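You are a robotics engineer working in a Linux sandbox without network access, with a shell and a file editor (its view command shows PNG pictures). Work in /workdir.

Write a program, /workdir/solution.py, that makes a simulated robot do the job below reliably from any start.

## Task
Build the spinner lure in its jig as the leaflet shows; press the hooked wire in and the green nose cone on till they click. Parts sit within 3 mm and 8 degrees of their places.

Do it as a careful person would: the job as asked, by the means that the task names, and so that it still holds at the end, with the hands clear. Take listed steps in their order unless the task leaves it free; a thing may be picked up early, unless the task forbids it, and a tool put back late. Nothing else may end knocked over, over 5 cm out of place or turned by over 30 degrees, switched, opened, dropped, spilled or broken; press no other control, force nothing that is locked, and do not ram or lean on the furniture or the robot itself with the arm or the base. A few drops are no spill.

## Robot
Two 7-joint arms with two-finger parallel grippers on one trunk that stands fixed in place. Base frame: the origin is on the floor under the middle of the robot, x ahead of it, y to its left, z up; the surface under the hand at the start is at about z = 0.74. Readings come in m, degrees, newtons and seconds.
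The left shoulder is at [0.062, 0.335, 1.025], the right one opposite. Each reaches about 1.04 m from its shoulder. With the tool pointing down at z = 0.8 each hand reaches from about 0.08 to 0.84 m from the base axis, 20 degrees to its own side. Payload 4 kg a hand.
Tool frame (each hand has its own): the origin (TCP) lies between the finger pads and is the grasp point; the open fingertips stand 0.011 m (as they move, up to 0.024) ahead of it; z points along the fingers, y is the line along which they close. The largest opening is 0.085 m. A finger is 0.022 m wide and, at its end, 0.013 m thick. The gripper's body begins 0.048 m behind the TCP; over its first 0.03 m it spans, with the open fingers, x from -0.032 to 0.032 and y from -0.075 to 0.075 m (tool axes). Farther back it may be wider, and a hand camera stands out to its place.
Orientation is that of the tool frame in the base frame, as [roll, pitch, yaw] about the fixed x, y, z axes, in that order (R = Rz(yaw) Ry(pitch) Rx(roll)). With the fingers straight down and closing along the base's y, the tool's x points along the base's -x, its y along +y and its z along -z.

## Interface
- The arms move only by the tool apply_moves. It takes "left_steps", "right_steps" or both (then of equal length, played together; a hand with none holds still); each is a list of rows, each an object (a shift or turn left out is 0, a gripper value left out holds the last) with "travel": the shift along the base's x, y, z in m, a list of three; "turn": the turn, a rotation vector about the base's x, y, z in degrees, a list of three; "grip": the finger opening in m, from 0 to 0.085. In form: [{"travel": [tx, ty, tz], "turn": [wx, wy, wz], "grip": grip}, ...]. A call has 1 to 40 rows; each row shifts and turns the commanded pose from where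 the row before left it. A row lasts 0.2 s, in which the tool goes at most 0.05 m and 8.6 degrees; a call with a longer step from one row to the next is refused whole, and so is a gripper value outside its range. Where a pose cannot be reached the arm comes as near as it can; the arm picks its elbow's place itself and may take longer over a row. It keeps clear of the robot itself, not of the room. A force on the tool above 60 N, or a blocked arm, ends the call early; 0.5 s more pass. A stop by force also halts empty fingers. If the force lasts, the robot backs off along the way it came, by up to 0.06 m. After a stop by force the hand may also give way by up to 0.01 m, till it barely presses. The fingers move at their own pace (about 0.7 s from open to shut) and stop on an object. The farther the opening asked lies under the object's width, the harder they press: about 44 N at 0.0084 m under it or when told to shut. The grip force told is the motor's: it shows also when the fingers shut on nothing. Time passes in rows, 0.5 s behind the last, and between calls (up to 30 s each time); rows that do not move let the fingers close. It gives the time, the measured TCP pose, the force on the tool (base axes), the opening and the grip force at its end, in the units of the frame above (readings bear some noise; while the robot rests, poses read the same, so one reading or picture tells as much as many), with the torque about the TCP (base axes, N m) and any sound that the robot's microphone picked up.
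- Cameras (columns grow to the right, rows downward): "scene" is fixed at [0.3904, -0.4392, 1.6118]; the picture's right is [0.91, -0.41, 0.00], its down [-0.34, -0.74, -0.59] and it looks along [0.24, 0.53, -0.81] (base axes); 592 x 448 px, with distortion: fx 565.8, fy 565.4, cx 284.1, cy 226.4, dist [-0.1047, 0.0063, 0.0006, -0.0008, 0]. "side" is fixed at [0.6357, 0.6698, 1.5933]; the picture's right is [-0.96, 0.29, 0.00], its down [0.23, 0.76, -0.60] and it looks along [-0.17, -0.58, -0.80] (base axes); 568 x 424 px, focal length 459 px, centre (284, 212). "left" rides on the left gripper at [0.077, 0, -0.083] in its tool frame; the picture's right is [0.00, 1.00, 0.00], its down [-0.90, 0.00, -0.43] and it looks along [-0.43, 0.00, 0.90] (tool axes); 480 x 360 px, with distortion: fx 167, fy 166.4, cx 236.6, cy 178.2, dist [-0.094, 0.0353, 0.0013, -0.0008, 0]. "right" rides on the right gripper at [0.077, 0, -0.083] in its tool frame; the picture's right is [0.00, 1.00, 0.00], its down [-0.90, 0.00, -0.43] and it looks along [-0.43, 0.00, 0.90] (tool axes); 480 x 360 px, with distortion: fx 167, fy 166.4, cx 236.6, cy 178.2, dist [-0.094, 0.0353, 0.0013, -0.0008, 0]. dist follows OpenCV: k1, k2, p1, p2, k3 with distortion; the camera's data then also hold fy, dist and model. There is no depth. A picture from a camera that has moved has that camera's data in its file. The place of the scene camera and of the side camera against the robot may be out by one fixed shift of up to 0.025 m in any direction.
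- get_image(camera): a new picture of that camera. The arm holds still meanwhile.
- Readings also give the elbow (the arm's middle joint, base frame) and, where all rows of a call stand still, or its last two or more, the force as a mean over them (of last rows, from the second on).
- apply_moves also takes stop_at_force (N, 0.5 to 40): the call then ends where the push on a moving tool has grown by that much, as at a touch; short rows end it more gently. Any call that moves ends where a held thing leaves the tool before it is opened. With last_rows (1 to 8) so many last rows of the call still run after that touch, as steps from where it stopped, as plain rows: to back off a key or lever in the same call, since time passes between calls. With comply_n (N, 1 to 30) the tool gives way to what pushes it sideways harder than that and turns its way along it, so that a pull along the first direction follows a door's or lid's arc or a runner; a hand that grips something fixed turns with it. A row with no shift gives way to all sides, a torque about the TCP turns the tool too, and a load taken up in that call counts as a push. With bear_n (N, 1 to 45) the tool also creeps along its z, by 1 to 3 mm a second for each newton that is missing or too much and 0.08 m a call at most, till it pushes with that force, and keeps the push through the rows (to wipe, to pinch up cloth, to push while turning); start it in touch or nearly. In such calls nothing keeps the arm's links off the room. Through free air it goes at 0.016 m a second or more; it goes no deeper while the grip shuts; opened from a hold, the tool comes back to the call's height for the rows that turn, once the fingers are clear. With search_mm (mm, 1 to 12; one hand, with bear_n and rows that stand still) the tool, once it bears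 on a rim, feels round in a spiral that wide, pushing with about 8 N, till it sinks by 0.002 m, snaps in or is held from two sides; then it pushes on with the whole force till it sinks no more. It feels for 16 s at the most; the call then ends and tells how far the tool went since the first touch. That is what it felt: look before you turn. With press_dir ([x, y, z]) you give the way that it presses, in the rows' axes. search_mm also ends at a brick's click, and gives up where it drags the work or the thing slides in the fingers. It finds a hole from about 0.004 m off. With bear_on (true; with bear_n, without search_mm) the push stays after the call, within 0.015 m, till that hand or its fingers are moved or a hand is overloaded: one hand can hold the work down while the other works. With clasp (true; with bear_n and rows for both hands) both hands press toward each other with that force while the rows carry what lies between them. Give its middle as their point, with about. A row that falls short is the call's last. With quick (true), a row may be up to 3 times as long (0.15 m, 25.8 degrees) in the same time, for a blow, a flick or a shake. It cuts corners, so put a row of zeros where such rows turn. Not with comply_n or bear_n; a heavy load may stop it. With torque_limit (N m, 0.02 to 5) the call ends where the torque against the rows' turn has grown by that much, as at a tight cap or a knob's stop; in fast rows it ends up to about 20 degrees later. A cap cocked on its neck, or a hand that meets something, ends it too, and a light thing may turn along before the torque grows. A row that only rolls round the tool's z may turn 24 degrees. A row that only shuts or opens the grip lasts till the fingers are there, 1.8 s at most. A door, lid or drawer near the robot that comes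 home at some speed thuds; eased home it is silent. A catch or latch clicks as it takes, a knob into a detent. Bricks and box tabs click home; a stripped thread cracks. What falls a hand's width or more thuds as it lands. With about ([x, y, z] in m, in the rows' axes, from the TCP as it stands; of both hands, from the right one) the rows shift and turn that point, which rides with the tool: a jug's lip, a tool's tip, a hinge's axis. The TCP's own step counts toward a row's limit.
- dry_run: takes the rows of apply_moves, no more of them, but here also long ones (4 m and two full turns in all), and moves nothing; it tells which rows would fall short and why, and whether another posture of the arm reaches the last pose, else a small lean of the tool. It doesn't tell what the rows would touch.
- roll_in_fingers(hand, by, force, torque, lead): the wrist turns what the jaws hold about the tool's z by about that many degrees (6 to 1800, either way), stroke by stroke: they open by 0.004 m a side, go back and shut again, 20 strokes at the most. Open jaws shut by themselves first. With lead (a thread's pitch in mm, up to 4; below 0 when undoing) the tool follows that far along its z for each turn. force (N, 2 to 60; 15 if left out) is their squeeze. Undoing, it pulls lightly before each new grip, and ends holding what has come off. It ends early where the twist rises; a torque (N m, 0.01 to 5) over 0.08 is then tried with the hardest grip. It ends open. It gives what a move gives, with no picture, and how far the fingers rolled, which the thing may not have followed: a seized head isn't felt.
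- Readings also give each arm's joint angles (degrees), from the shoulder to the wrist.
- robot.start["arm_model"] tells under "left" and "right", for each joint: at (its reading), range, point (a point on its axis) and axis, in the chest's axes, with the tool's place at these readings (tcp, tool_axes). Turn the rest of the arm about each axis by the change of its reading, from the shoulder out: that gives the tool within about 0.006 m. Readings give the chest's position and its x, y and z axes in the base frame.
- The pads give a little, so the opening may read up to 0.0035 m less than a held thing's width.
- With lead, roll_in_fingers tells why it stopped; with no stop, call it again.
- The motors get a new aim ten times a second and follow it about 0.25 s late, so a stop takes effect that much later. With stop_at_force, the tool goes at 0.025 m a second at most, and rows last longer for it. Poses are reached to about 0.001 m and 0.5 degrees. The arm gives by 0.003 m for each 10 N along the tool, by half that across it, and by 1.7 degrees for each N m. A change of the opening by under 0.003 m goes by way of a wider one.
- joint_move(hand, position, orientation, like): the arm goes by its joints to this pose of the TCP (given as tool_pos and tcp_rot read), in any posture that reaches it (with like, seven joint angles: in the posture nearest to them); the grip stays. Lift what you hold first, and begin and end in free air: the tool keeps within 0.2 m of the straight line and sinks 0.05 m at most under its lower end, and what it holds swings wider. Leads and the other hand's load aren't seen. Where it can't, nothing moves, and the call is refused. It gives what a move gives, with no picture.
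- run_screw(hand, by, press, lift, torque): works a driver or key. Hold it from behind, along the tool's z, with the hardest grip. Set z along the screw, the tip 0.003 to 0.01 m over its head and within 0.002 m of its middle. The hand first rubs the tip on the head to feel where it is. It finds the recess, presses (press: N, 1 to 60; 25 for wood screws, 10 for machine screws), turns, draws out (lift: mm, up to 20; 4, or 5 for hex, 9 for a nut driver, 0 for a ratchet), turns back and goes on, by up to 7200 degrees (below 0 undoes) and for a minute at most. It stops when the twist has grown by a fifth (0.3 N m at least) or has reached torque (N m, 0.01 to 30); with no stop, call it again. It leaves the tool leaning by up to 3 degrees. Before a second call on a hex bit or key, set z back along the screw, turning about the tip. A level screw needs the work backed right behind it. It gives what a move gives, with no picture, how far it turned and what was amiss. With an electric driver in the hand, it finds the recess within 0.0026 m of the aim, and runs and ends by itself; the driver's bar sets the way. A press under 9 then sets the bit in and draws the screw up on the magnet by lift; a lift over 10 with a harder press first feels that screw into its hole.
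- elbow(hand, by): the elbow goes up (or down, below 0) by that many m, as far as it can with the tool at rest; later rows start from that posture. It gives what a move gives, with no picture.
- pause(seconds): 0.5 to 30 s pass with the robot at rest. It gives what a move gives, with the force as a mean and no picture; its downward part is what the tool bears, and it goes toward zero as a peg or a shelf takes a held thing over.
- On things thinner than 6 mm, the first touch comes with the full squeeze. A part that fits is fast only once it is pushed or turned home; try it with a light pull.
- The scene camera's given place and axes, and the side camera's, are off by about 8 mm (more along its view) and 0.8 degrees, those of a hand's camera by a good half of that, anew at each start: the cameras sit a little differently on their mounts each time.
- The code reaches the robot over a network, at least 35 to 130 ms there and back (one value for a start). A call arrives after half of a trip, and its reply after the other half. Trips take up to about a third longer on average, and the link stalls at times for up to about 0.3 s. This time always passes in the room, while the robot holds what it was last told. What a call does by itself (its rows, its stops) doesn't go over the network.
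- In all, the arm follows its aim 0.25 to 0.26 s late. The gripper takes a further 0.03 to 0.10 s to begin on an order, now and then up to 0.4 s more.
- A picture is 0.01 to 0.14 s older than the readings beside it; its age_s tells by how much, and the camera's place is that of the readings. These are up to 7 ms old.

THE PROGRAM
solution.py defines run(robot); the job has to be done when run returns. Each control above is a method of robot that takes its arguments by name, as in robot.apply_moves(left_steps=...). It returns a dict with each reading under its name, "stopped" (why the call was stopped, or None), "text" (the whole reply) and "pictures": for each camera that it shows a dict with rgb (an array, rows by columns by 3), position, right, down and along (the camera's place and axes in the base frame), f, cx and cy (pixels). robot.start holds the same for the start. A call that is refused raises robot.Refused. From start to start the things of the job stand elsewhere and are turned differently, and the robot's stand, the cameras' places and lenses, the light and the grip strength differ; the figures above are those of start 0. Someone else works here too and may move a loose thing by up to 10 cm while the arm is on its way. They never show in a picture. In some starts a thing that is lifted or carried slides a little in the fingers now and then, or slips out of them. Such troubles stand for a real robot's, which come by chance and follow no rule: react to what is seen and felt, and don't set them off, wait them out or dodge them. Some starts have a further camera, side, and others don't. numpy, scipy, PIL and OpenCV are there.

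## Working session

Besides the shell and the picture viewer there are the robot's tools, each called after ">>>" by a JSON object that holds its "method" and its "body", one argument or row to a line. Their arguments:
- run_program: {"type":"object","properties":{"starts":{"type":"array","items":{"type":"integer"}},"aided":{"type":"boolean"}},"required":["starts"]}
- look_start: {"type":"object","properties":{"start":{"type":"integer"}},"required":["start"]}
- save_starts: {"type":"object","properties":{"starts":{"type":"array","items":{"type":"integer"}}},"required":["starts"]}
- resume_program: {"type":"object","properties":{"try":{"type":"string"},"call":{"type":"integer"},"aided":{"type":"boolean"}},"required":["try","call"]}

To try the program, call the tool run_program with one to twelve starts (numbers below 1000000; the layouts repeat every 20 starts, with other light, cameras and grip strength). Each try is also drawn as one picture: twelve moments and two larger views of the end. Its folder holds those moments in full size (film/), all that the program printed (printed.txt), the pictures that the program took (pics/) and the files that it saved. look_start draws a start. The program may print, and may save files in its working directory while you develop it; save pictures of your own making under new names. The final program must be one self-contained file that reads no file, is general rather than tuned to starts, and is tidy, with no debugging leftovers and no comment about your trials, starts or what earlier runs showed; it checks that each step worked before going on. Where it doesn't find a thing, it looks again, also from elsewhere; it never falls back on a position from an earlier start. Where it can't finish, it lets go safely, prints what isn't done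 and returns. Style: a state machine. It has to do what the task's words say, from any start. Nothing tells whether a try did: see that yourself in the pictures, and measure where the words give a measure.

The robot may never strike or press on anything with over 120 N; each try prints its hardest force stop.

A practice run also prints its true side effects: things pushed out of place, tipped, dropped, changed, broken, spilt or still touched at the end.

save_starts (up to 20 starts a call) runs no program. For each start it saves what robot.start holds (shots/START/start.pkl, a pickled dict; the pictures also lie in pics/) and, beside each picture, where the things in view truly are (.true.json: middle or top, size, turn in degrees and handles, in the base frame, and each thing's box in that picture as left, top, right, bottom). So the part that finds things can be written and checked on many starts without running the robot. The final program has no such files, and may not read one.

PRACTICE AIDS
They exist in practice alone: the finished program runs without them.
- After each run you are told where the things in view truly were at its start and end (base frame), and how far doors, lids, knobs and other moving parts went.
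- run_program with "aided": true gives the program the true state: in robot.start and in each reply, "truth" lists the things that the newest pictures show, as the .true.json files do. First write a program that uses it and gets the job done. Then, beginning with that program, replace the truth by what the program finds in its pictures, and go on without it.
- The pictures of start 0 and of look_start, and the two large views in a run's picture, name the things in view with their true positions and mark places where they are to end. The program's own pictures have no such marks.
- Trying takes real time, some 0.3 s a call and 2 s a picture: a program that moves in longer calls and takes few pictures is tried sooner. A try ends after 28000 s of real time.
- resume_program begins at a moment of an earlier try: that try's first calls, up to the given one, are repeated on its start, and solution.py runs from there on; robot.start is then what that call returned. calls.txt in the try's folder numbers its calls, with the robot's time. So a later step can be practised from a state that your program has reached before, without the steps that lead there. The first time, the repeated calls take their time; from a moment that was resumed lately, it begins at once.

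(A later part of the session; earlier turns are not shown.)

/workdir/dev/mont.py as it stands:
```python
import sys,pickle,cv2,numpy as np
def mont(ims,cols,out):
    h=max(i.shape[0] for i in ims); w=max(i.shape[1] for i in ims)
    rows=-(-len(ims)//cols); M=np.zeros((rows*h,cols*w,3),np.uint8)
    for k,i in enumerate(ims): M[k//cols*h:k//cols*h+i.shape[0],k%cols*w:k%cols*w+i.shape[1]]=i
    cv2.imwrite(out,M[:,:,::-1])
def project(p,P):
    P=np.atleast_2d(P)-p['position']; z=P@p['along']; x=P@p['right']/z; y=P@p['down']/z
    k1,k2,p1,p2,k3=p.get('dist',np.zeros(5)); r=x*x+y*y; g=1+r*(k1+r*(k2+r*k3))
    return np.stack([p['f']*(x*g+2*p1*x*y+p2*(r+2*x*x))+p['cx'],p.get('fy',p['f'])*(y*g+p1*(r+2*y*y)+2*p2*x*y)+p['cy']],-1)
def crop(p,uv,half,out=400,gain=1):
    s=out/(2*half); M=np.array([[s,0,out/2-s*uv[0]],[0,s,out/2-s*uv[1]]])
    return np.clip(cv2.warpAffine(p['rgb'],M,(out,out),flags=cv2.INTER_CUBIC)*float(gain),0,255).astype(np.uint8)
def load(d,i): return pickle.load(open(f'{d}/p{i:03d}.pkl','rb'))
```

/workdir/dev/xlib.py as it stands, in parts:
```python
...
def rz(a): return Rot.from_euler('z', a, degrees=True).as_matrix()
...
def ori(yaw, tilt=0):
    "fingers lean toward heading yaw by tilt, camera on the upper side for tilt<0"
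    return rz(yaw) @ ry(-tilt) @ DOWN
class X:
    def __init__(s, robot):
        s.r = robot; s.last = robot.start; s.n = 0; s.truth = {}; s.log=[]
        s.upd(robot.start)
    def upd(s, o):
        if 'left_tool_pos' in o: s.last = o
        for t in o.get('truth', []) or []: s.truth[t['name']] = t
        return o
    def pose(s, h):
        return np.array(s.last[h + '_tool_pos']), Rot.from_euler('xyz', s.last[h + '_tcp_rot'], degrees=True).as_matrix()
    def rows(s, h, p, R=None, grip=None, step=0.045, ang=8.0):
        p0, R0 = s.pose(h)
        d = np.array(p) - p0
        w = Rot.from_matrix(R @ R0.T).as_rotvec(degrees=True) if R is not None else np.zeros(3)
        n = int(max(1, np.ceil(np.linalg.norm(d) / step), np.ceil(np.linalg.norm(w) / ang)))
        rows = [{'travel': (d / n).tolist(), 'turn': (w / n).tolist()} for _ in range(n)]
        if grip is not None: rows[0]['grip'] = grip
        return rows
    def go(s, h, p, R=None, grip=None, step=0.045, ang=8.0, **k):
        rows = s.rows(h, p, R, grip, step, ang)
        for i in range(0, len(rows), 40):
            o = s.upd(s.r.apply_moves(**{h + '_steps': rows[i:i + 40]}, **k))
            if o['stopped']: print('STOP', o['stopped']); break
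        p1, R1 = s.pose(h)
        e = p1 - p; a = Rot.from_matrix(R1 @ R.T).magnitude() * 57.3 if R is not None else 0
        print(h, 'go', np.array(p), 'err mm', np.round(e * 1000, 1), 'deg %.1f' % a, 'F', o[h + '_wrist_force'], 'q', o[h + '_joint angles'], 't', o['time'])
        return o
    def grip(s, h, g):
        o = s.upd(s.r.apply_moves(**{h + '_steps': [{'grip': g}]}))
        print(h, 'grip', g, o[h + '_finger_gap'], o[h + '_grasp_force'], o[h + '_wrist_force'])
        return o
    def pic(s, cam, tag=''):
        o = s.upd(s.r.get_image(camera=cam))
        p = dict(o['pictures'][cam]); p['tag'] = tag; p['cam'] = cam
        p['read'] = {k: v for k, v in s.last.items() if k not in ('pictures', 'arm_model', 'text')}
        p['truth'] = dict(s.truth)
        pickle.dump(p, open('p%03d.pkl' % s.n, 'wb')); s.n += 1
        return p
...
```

View /workdir/v/a.png

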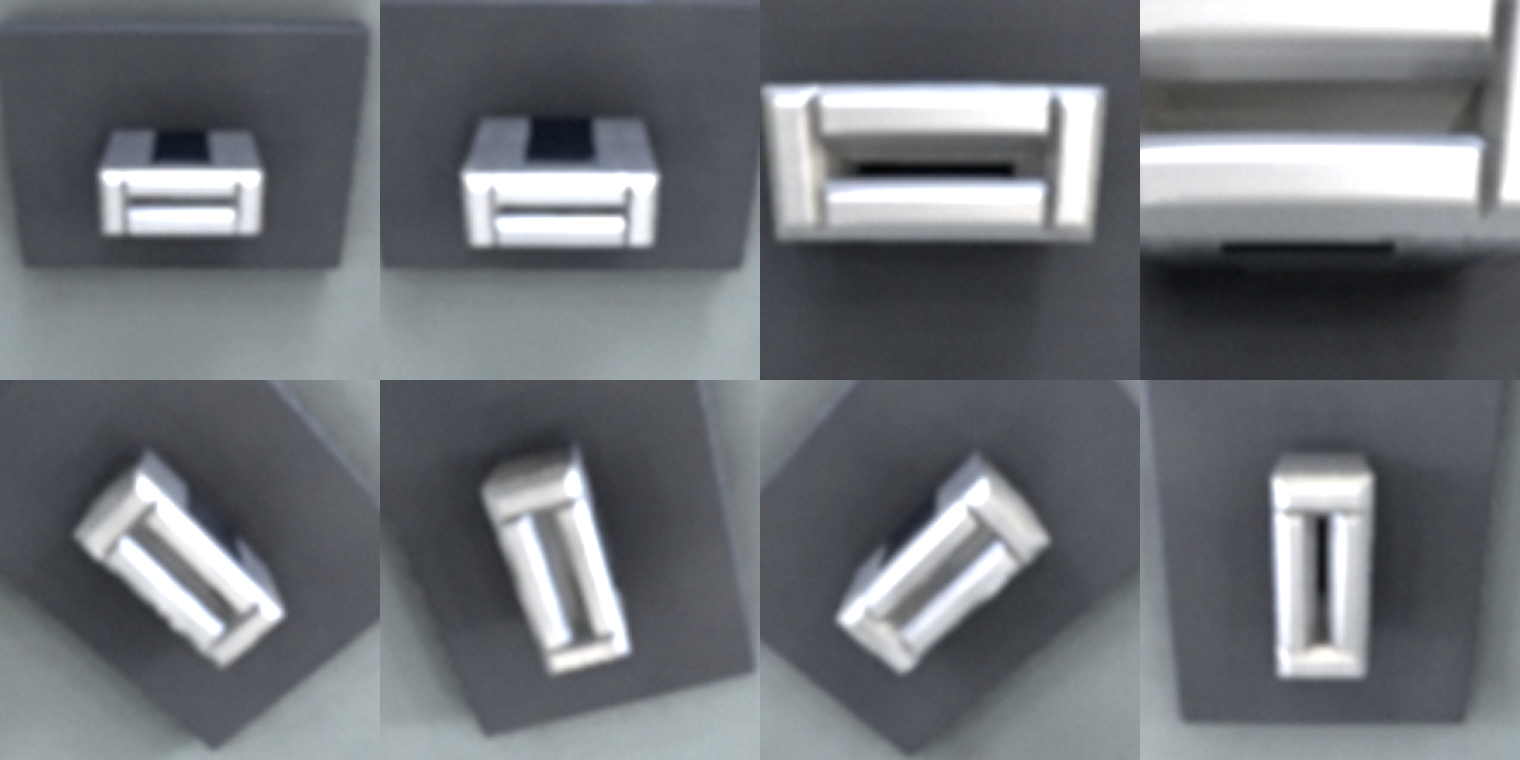

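View /workdir/v/b.png

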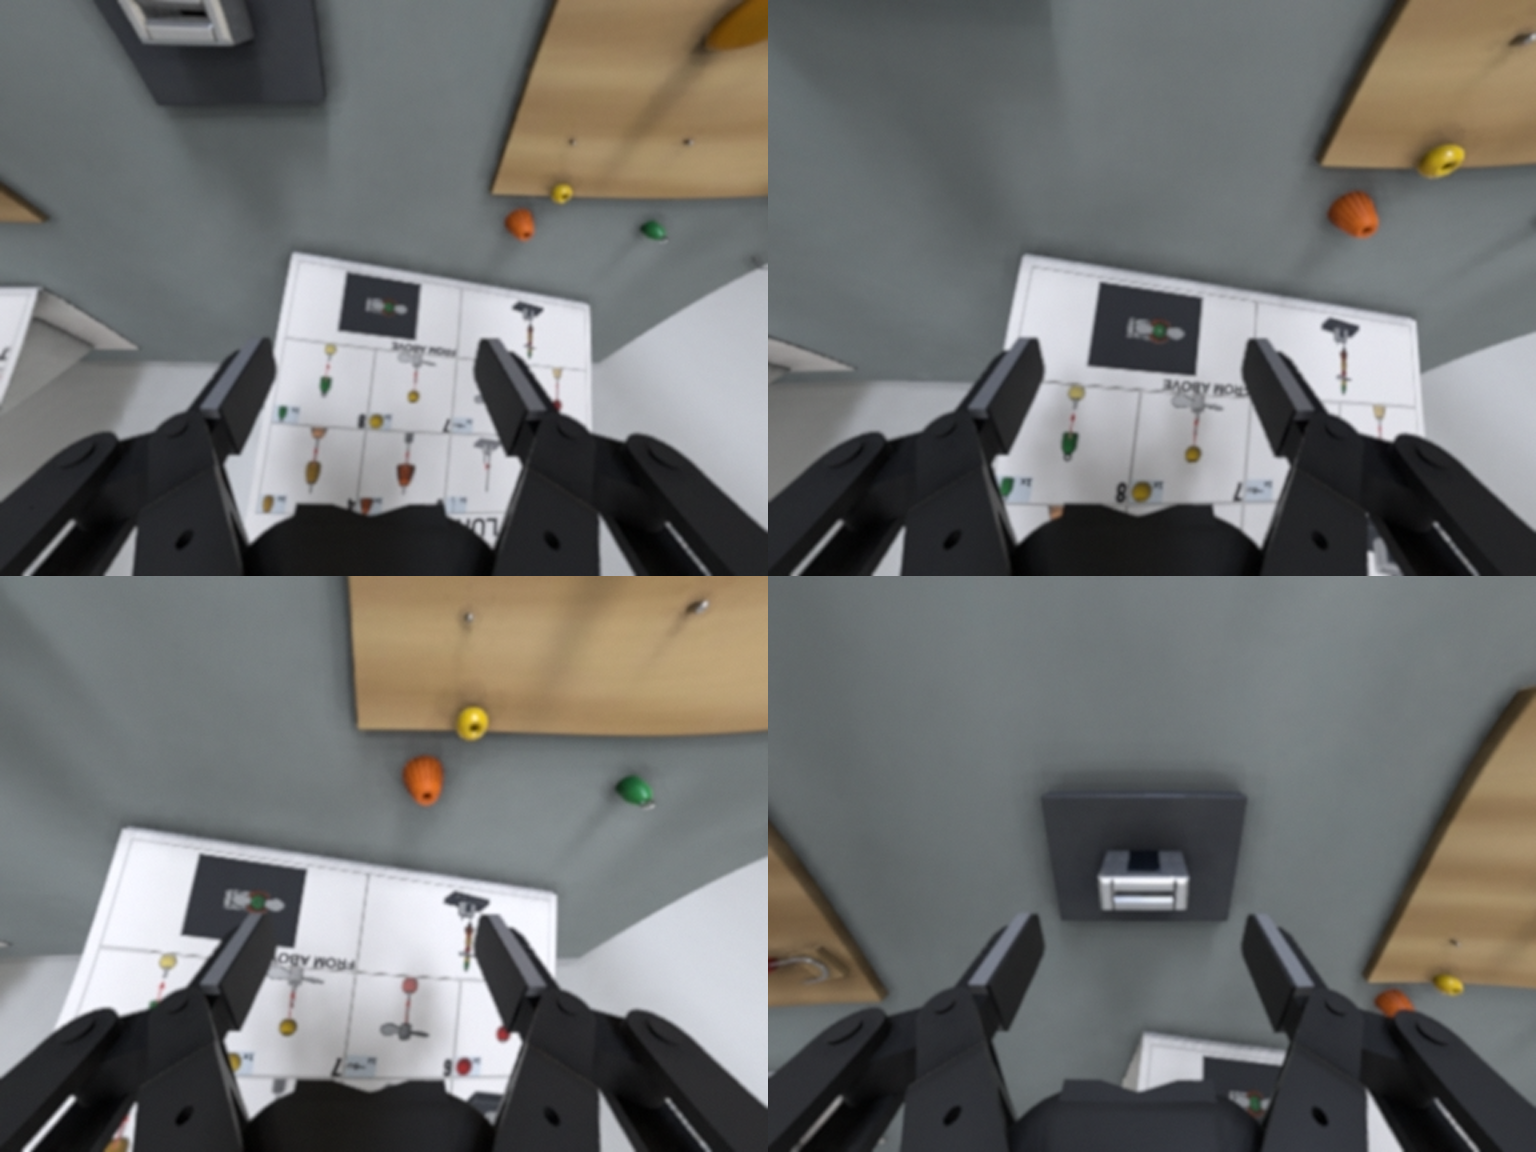

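View /workdir/v/c.png

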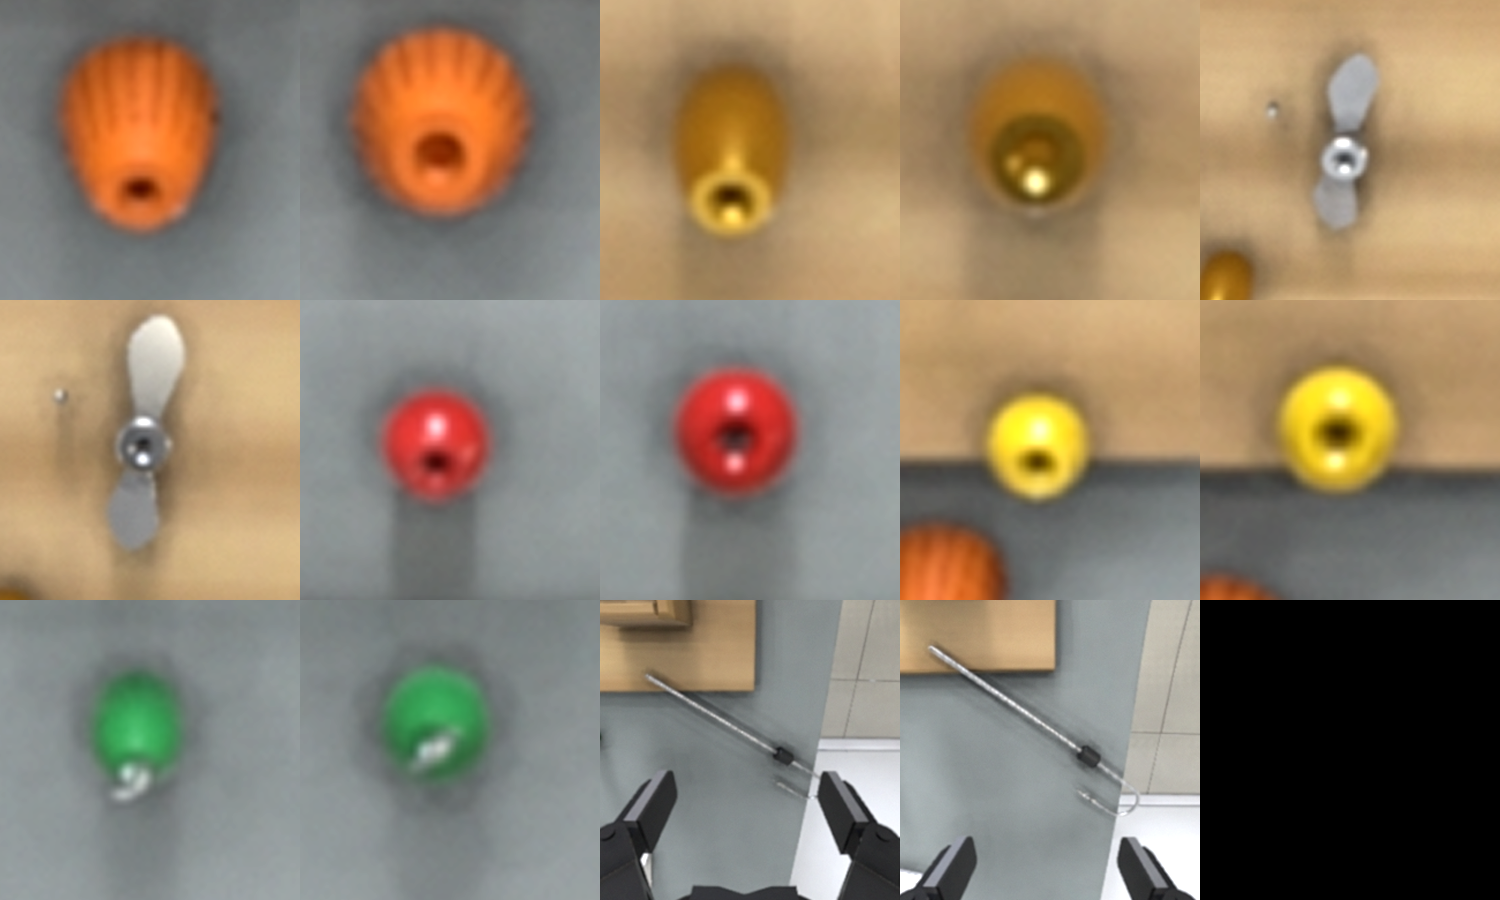

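```bash
cd /workdir/dev; which gcc g++ cc; python3 -m pip list 2>/dev/null | head -40; free -g | head -2
python3 - <<'E'
import re
s=open('xlib.py').read()
s=s.replace("        s.upd(robot.start)\n","        s.upd(robot.start)\n        s.cmd={h:s.pose(h) for h in ('left','right')}\n")
s=s.replace("        p0, R0 = s.pose(h)\n        d =","        p0, R0 = s.cmd[h]\n        d =")
s=s.replace("        p1, R1 = s.pose(h)\n","        p1, R1 = s.pose(h)\n        s.cmd[h]=(np.array(p),R if R is not None else s.cmd[h][1])\n        if o['stopped']: s.cmd[h]=s.pose(h)\n        s.log.append((h,np.array(p),R,{k:v for k,v in o.items() if k not in ('pictures','truth')}))\n")
s+='''
    def jm(s, h, p, R, like=None):
        k = dict(like=list(like)) if like is not None else {}
        try:
            o = s.upd(s.r.joint_move(hand=h, position=[float(v) for v in p], orientation=Rot.from_matrix(R).as_euler('xyz', degrees=True).tolist(), **k))
        except s.r.Refused as e:
            print('REFUSED', e); return None
        s.cmd[h] = (np.array(p), R)
        print(h, 'jm', np.array(p), 'err mm', np.round((s.pose(h)[0] - p) * 1000, 1), 'q', o[h + '_joint angles'], 't', o['time'], o['stopped'])
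        return o
def upc(yaw, tilt):
    "fingers lean toward heading yaw, camera on the upper side"
    return ori(yaw + 180, -tilt)
'''
open('xlib.py','w').write(s)
E
cat > e2.py <<'E'
def run(robot):
    x = X(robot)
    J = np.array(x.truth['lure jig']['centre']); J[2]=0.792
    h='right'
    p=np.array([0.5,-0.2,0.9])
    x.go(h,p,ori(0))
    for i in range(3):
        o=x.upd(robot.pause(seconds=0.5)); print('pause',(x.pose(h)[0]-p)*1000)
    for d in [(1,0,0)]*4+[(-1,0,0)]*4+[(0,.5,0)]*6+[(0,-.5,0)]*6+[(0,0,-3)]*3+[(0,0,3)]*3+[(0,0,0)]*2+[(0,0,-30),(0,0,30)]*2:
        p=p+np.array(d)/1000; x.go(h,p,ori(0))
    # leaflet close
    L=x.truth['lure leaflet']; print(L)
    hd=L['yaw']+90
    f=rz(hd)@np.array([1,0,0]); l=rz(hd)@np.array([0,1,0])
    c=np.array(L['centre']); base=c-f*0.0965; base[2]=0.74
    up=f*np.sin(np.radians(33))+np.array([0,0,np.cos(np.radians(33))]); n=-f*np.cos(np.radians(33))+np.array([0,0,np.sin(np.radians(33))])
    x.go('left',[0.35,0.45,1.05],ori(0))
    x.jm(h,[0.6,-0.12,0.95],upc(hd,50))
    for u,s in [(0.03,-0.06),(0.03,0.1),(0.12,0.1),(0.12,-0.08),(0.2,-0.08),(0.2,0.1)]:
        x.go(h,base+up*u+l*s+n*0.04,upc(hd,55)); x.pic(h,'leaflet')
    x.go(h,[0.55,-0.15,0.95],upc(hd,55))
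    x.go(h,J+[0.0,0,0.1],upc(0,70))
    x.go(h,J+[-0.06,0,0.03],upc(0,75)); x.pic(h,'jig')
    x.go(h,J+[-0.03,-0.05,0.03],upc(60,70)); x.pic(h,'jig')
    x.go(h,[0.45,-0.1,0.92],upc(60,70))
    for yaw in (0,90,-60):
        x.jm('left',[0.55,0.1,0.9],ori(yaw)); x.pic(h,'hand'); x.pic('scene','hand')
    x.grip('left',0.0); x.pic(h,'hand');x.pic('left','shut')
    x.grip('left',0.03); x.pic('left','30')
    pickle.dump(x.log,open('log.pkl','wb'))
E
cat xlib.py e2.py > ../solution.py
```

```text
               total        used        free      shared  buff/cache   available
Mem:               3           0           3           0           0           3which: no gcc in (/usr/local/sbin:/usr/local/bin:/usr/sbin:/usr/bin:/sbin:/bin)
which: no g++ in (/usr/local/sbin:/usr/local/bin:/usr/sbin:/usr/bin:/sbin:/bin)
which: no cc in (/usr/local/sbin:/usr/local/bin:/usr/sbin:/usr/bin:/sbin:/bin)
```

>>> {"method": "run_program", "body": {
  "starts": [10],
  "aided": true
}}

```text
start 10: the program ran to its end; ended at 80 s after 71 calls; force stops 0; side effects: none; picture: runs/004_start10/film.png
truly, at the start (base frame, m): lure skirt middle [0.663, 0.026, 0.753], turned -14.0 degrees; brass lure body middle [0.521, 0.086, 0.763], turned -129.0 degrees; red bead middle [0.368, 0.216, 0.747], turned 113.0 degrees; lure propeller middle [0.47, 0.125, 0.756], turned -8.0 degrees; yellow bead middle [0.623, 0.046, 0.755], turned -93.0 degrees; hooked wire middle [0.676, 0.301, 0.746], turned -34.0 degrees; nose cone middle [0.667, 0.174, 0.754], turned -54.0 degrees; lure jig middle [0.51, -0.215, 0.766], turned -90.0 degrees; lure parts board middle [0.52, 0.145, 0.761], turned -90.0 degrees; lure leaflet middle [0.851, -0.034, 0.873], turned -104.0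 degrees
truly, at the end (base frame, m): lure skirt middle [0.663, 0.026, 0.753], turned -14.0 degrees; brass lure body middle [0.521, 0.086, 0.763], turned -129.0 degrees; red bead middle [0.368, 0.216, 0.747], turned 113.0 degrees; lure propeller middle [0.47, 0.125, 0.756], turned -8.0 degrees; yellow bead middle [0.623, 0.046, 0.755], turned -93.0 degrees; hooked wire middle [0.676, 0.301, 0.746], turned -34.0 degrees; nose cone middle [0.667, 0.174, 0.754], turned -54.0 degrees; lure parts board middle [0.52, 0.145, 0.761], turned -90.0 degrees; lure jig middle [0.51, -0.215, 0.766], turned -90.0 degrees; lure leaflet middle [0.851, -0.034, 0.873], turned -104.0 degrees
 -30.8, 98.2, 22.2, 52.2, 144.3] t 28.1
right go [ 0.5 -0.2  0.9] err mm [ 0.  -2.7 -0.9] deg 0.1 F [0.3, 0.5, -0.7] q [-5.2, 33.0, -32.4, 96.2, 20.5, 56.6, 145.7] t 28.9
{'name': 'lure leaflet', 'centre': [0.851, -0.034, 0.873], 'size': [0.42, 0.193, 0.265], 'yaw': -104.0, 'tilt': 0, 'foot_top_z': [0.74, 1.005]}
left go [0.35 0.45 1.05] err mm [ 0.6 -1.4 -1. ] deg 0.3 F [-0.9, -0.5, -0.4] q [-92.2, 21.7, -91.7, 102.9, 21.9, 78.5, 175.8] t 31.9
right jm [ 0.6  -0.12  0.95] err mm [-0.4 -0.1 -0.2] q [28.9, 31.1, -16.6, 110.4, -91.7, -47.2, 54.7] t 38.2 None
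right go [ 0.7262 -0.0647  0.7869] err mm [ 1.   0.9 -1.5] deg 0.1 F [-0.9, -0.2, -0.5] q [31.9, 61.5, -9.9, 87.2, -74.6, -47.6, 41.1] t 39.9
right go [0.7649 0.0905 0.7869] err mm [ 1.   1.4 -1. ] deg 0.1 F [-0.3, 0.1, 0.3] q [40.9, 75.7, -15.8, 48.7, -95.0, -56.2, 71.3] t 41.5
right go [0.8124 0.0787 0.8624] err mm [ 0.2 -1.  -1.4] deg 0.3 F [-0.2, -0.2, 0.4] q [37.1, 73.1, -19.6, 39.8, -99.3, -57.7, 86.1] t 42.5
right go [ 0.7689 -0.096   0.8624] err mm [-2.3 -0.8 -1.7] deg 0.1 F [1.1, 0.7, 0.2] q [25.7, 54.6, -11.9, 84.8, -80.4, -43.9, 54.7] t 44.7
right go [ 0.8112 -0.1065  0.9295] err mm [-0.4 -0.1 -0.4] deg 0.1 F [0.2, 0.3, -0.2] q [21.8, 51.8, -14.5, 75.0, -92.1, -42.8, 73.9] t 45.9
right go [0.8547 0.0681 0.9295] err mm [ 2.9  1.1 -0.5] deg 0.2 F [0.0, 0.6, 0.2] q [36.7, 76.1, -22.3, 19.7, -106.2, -61.7, 105.7] t 47.5
right go [ 0.55 -0.15  0.95] err mm [ 2.7 -1.5 -0.6] deg 0.3 F [-0.9, 0.6, -0.9] q [31.8, 28.0, -16.1, 123.6, -80.8, -52.0, 37.4] t 50.3
right go [ 0.51  -0.215  0.892] err mm [14.7 20.5 17.2] deg 6.0 F [0.5, 0.3, 0.1] q [21.8, 42.5, -24.4, 144.9, -47.2, -80.5, 7.7] t 51.8
right go [ 0.45  -0.215  0.822] err mm [73.6 19.9 86.4] deg 10.1 F [-0.6, 0.3, -0.4] q [14.0, 46.8, -36.1, 145.0, -48.9, -88.2, 13.2] t 52.9
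right go [ 0.48  -0.265  0.822] err mm [43.2 70.1 86.2] deg 63.6 F [0.3, 0.7, -0.3] q [5.9, 53.0, -48.7, 145.1, -49.1, -96.9, 20.6] t 54.1
right go [ 0.45 -0.1   0.92] err mm [42.9 67.5 80.9] deg 63.6 F [1.1, 0.4, -1.2] q [23.6, 43.2, -60.3, 121.6, -75.0, -94.0, 39.2] t 56.5
left jm [0.55 0.1  0.9 ] err mm [ 0.   0.  -0.5] q [1.7, 46.7, -45.3, 77.6, 33.4, 69.5, 130.5] t 61.3 None
left jm [0.55 0.1  0.9 ] err mm [-0.3  0.   0.4] q [30.6, 38.6, 9.9, 78.9, -6.9, 63.2, 70.5] t 66.5 None
left jm [0.55 0.1  0.9 ] err mm [ 0.  -0.2 -0.7] q [50.8, 45.1, 48.5, 79.9, -34.3, 70.5, -119.2] t 76.8 None
left grip 0.0 0.0001 24.3 [0.0, -1.2, -0.4]
left grip 0.03 0.03 0.0 [-0.3, -0.5, 0.4]
```

```bash
cd /workdir/dev; head -38 ../runs/004_start10/printed.txt | cut -c1-75; python3 - <<'E'
from mont import *
d='../runs/004_start10'
P=[load(d,i) for i in range(17)]
mont([cv2.resize(p['rgb'][0:260,80:400][::-1,::-1],None,fx=2.2,fy=2.2,interpolation=cv2.INTER_CUBIC) for p in P[:6]],2,'../v/a.png')
mont([cv2.resize(np.clip(p['rgb']*1.5,0,255).astype(np.uint8),(480,360)) for p in P[8:]],3,'../v/b.png')
E
```

```text
right go [ 0.5 -0.2  0.9] err mm [-1.9 -0.3  2.5] deg 0.1 F [-0.4, -0.3, 0.
pause [-2.1 -0.2  2.4]
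pause [-2.2 -0.2  2.3]
pause [-2.2 -0.2  2.3]
right go [ 0.501 -0.2    0.9  ] err mm [-1.7 -0.4  2.4] deg 0.0 F [-0.2, -0
right go [ 0.502 -0.2    0.9  ] err mm [-0.7  0.3  1.7] deg 0.0 F [-0.8, -0
right go [ 0.503 -0.2    0.9  ] err mm [ 0.5 -0.1  1.1] deg 0.0 F [0.1, -0.
right go [ 0.504 -0.2    0.9  ] err mm [ 0.5 -0.1  1.9] deg 0.0 F [0.3, 1.3
right go [ 0.503 -0.2    0.9  ] err mm [ 1.  -0.1  1.4] deg 0.0 F [0.7, 0.4
right go [ 0.502 -0.2    0.9  ] err mm [0.7 0.2 1.5] deg 0.0 F [-0.8, -1.1,
right go [ 0.501 -0.2    0.9  ] err mm [0.2 0.2 1.4] deg 0.0 F [0.6, 0.3, -
right go [ 0.5 -0.2  0.9] err mm [0.1 0.  0.3] deg 0.0 F [-1.4, -0.1, -0.3]
right go [ 0.5    -0.1995  0.9   ] err mm [0.4 0.  0.5] deg 0.1 F [-0.2, 0.
right go [ 0.5   -0.199  0.9  ] err mm [ 0.5 -0.5  0.5] deg 0.0 F [0.3, -0.
right go [ 0.5    -0.1985  0.9   ] err mm [-0.7  0.1  0.8] deg 0.0 F [0.4, 
right go [ 0.5   -0.198  0.9  ] err mm [-0.4  0.9  0.9] deg 0.0 F [-0.8, 0.
right go [ 0.5    -0.1975  0.9   ] err mm [-0.5  0.1 -0.5] deg 0.0 F [0.1, 
right go [ 0.5   -0.197  0.9  ] err mm [-0.3  0.9 -0.2] deg 0.0 F [0.2, 0.5
right go [ 0.5    -0.1975  0.9   ] err mm [-0.4  0.2  0.5] deg 0.0 F [-0.1,
right go [ 0.5   -0.198  0.9  ] err mm [-0.5  0.7  0.6] deg 0.0 F [-0.1, -0
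right go [ 0.5    -0.1985  0.9   ] err mm [ 0.5  1.1 -0.4] deg 0.0 F [-0.5,
right go [ 0.5   -0.199  0.9  ] err mm [ 0.4  1.6 -0.3] deg 0.0 F [0.6, 1.1
right go [ 0.5    -0.1995  0.9   ] err mm [ 0.5  0.9 -0.4] deg 0.0 F [-0.1,
right go [ 0.5 -0.2  0.9] err mm [ 0.4  0.7 -0.3] deg 0.0 F [0.1, 0.3, -0.4
right go [ 0.5   -0.2    0.897] err mm [-0.1 -0.5 -0.6] deg 0.0 F [-0.1, 0.
right go [ 0.5   -0.2    0.894] err mm [ 0.8 -0.4  0. ] deg 0.0 F [0.4, 1.0
right go [ 0.5   -0.2    0.891] err mm [ 0.5 -0.6  0.6] deg 0.0 F [0.2, 0.4
right go [ 0.5   -0.2    0.894] err mm [ 0.6 -0.4  1. ] deg 0.0 F [0.5, -0.
right go [ 0.5   -0.2    0.897] err mm [0.5 0.7 0.3] deg 0.0 F [0.4, -1.4, 
right go [ 0.5 -0.2  0.9] err mm [0.2 0.2 0.9] deg 0.0 F [-0.3, 0.1, -0.1] 
right go [ 0.5 -0.2  0.9] err mm [0.  0.  0.7] deg 0.0 F [-0.3, -0.5, -0.7]
right go [ 0.5 -0.2  0.9] err mm [0.  0.  0.7] deg 0.0 F [-0.3, 0.2, 0.3] q
right go [ 0.5  -0.2   0.87] err mm [ 0.2 -0.1 -0.9] deg 0.1 F [0.8, 0.4, -
right go [ 0.5 -0.2  0.9] err mm [ 1.  -1.3 -1.7] deg 0.1 F [0.3, 0.1, -1.0
right go [ 0.5  -0.2   0.87] err mm [ 0.9 -2.2 -1.8] deg 0.1 F [0.6, 0.1, 0
right go [ 0.5 -0.2  0.9] err mm [ 0.  -2.7 -0.9] deg 0.1 F [0.3, 0.5, -0.7
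{'name': 'lure leaflet', 'centre': [0.851, -0.034, 0.873], 'size': [0.42, 0
left go [0.35 0.45 1.05] err mm [ 0.6 -1.4 -1. ] deg 0.3 F [-0.9, -0.5, -0.
```

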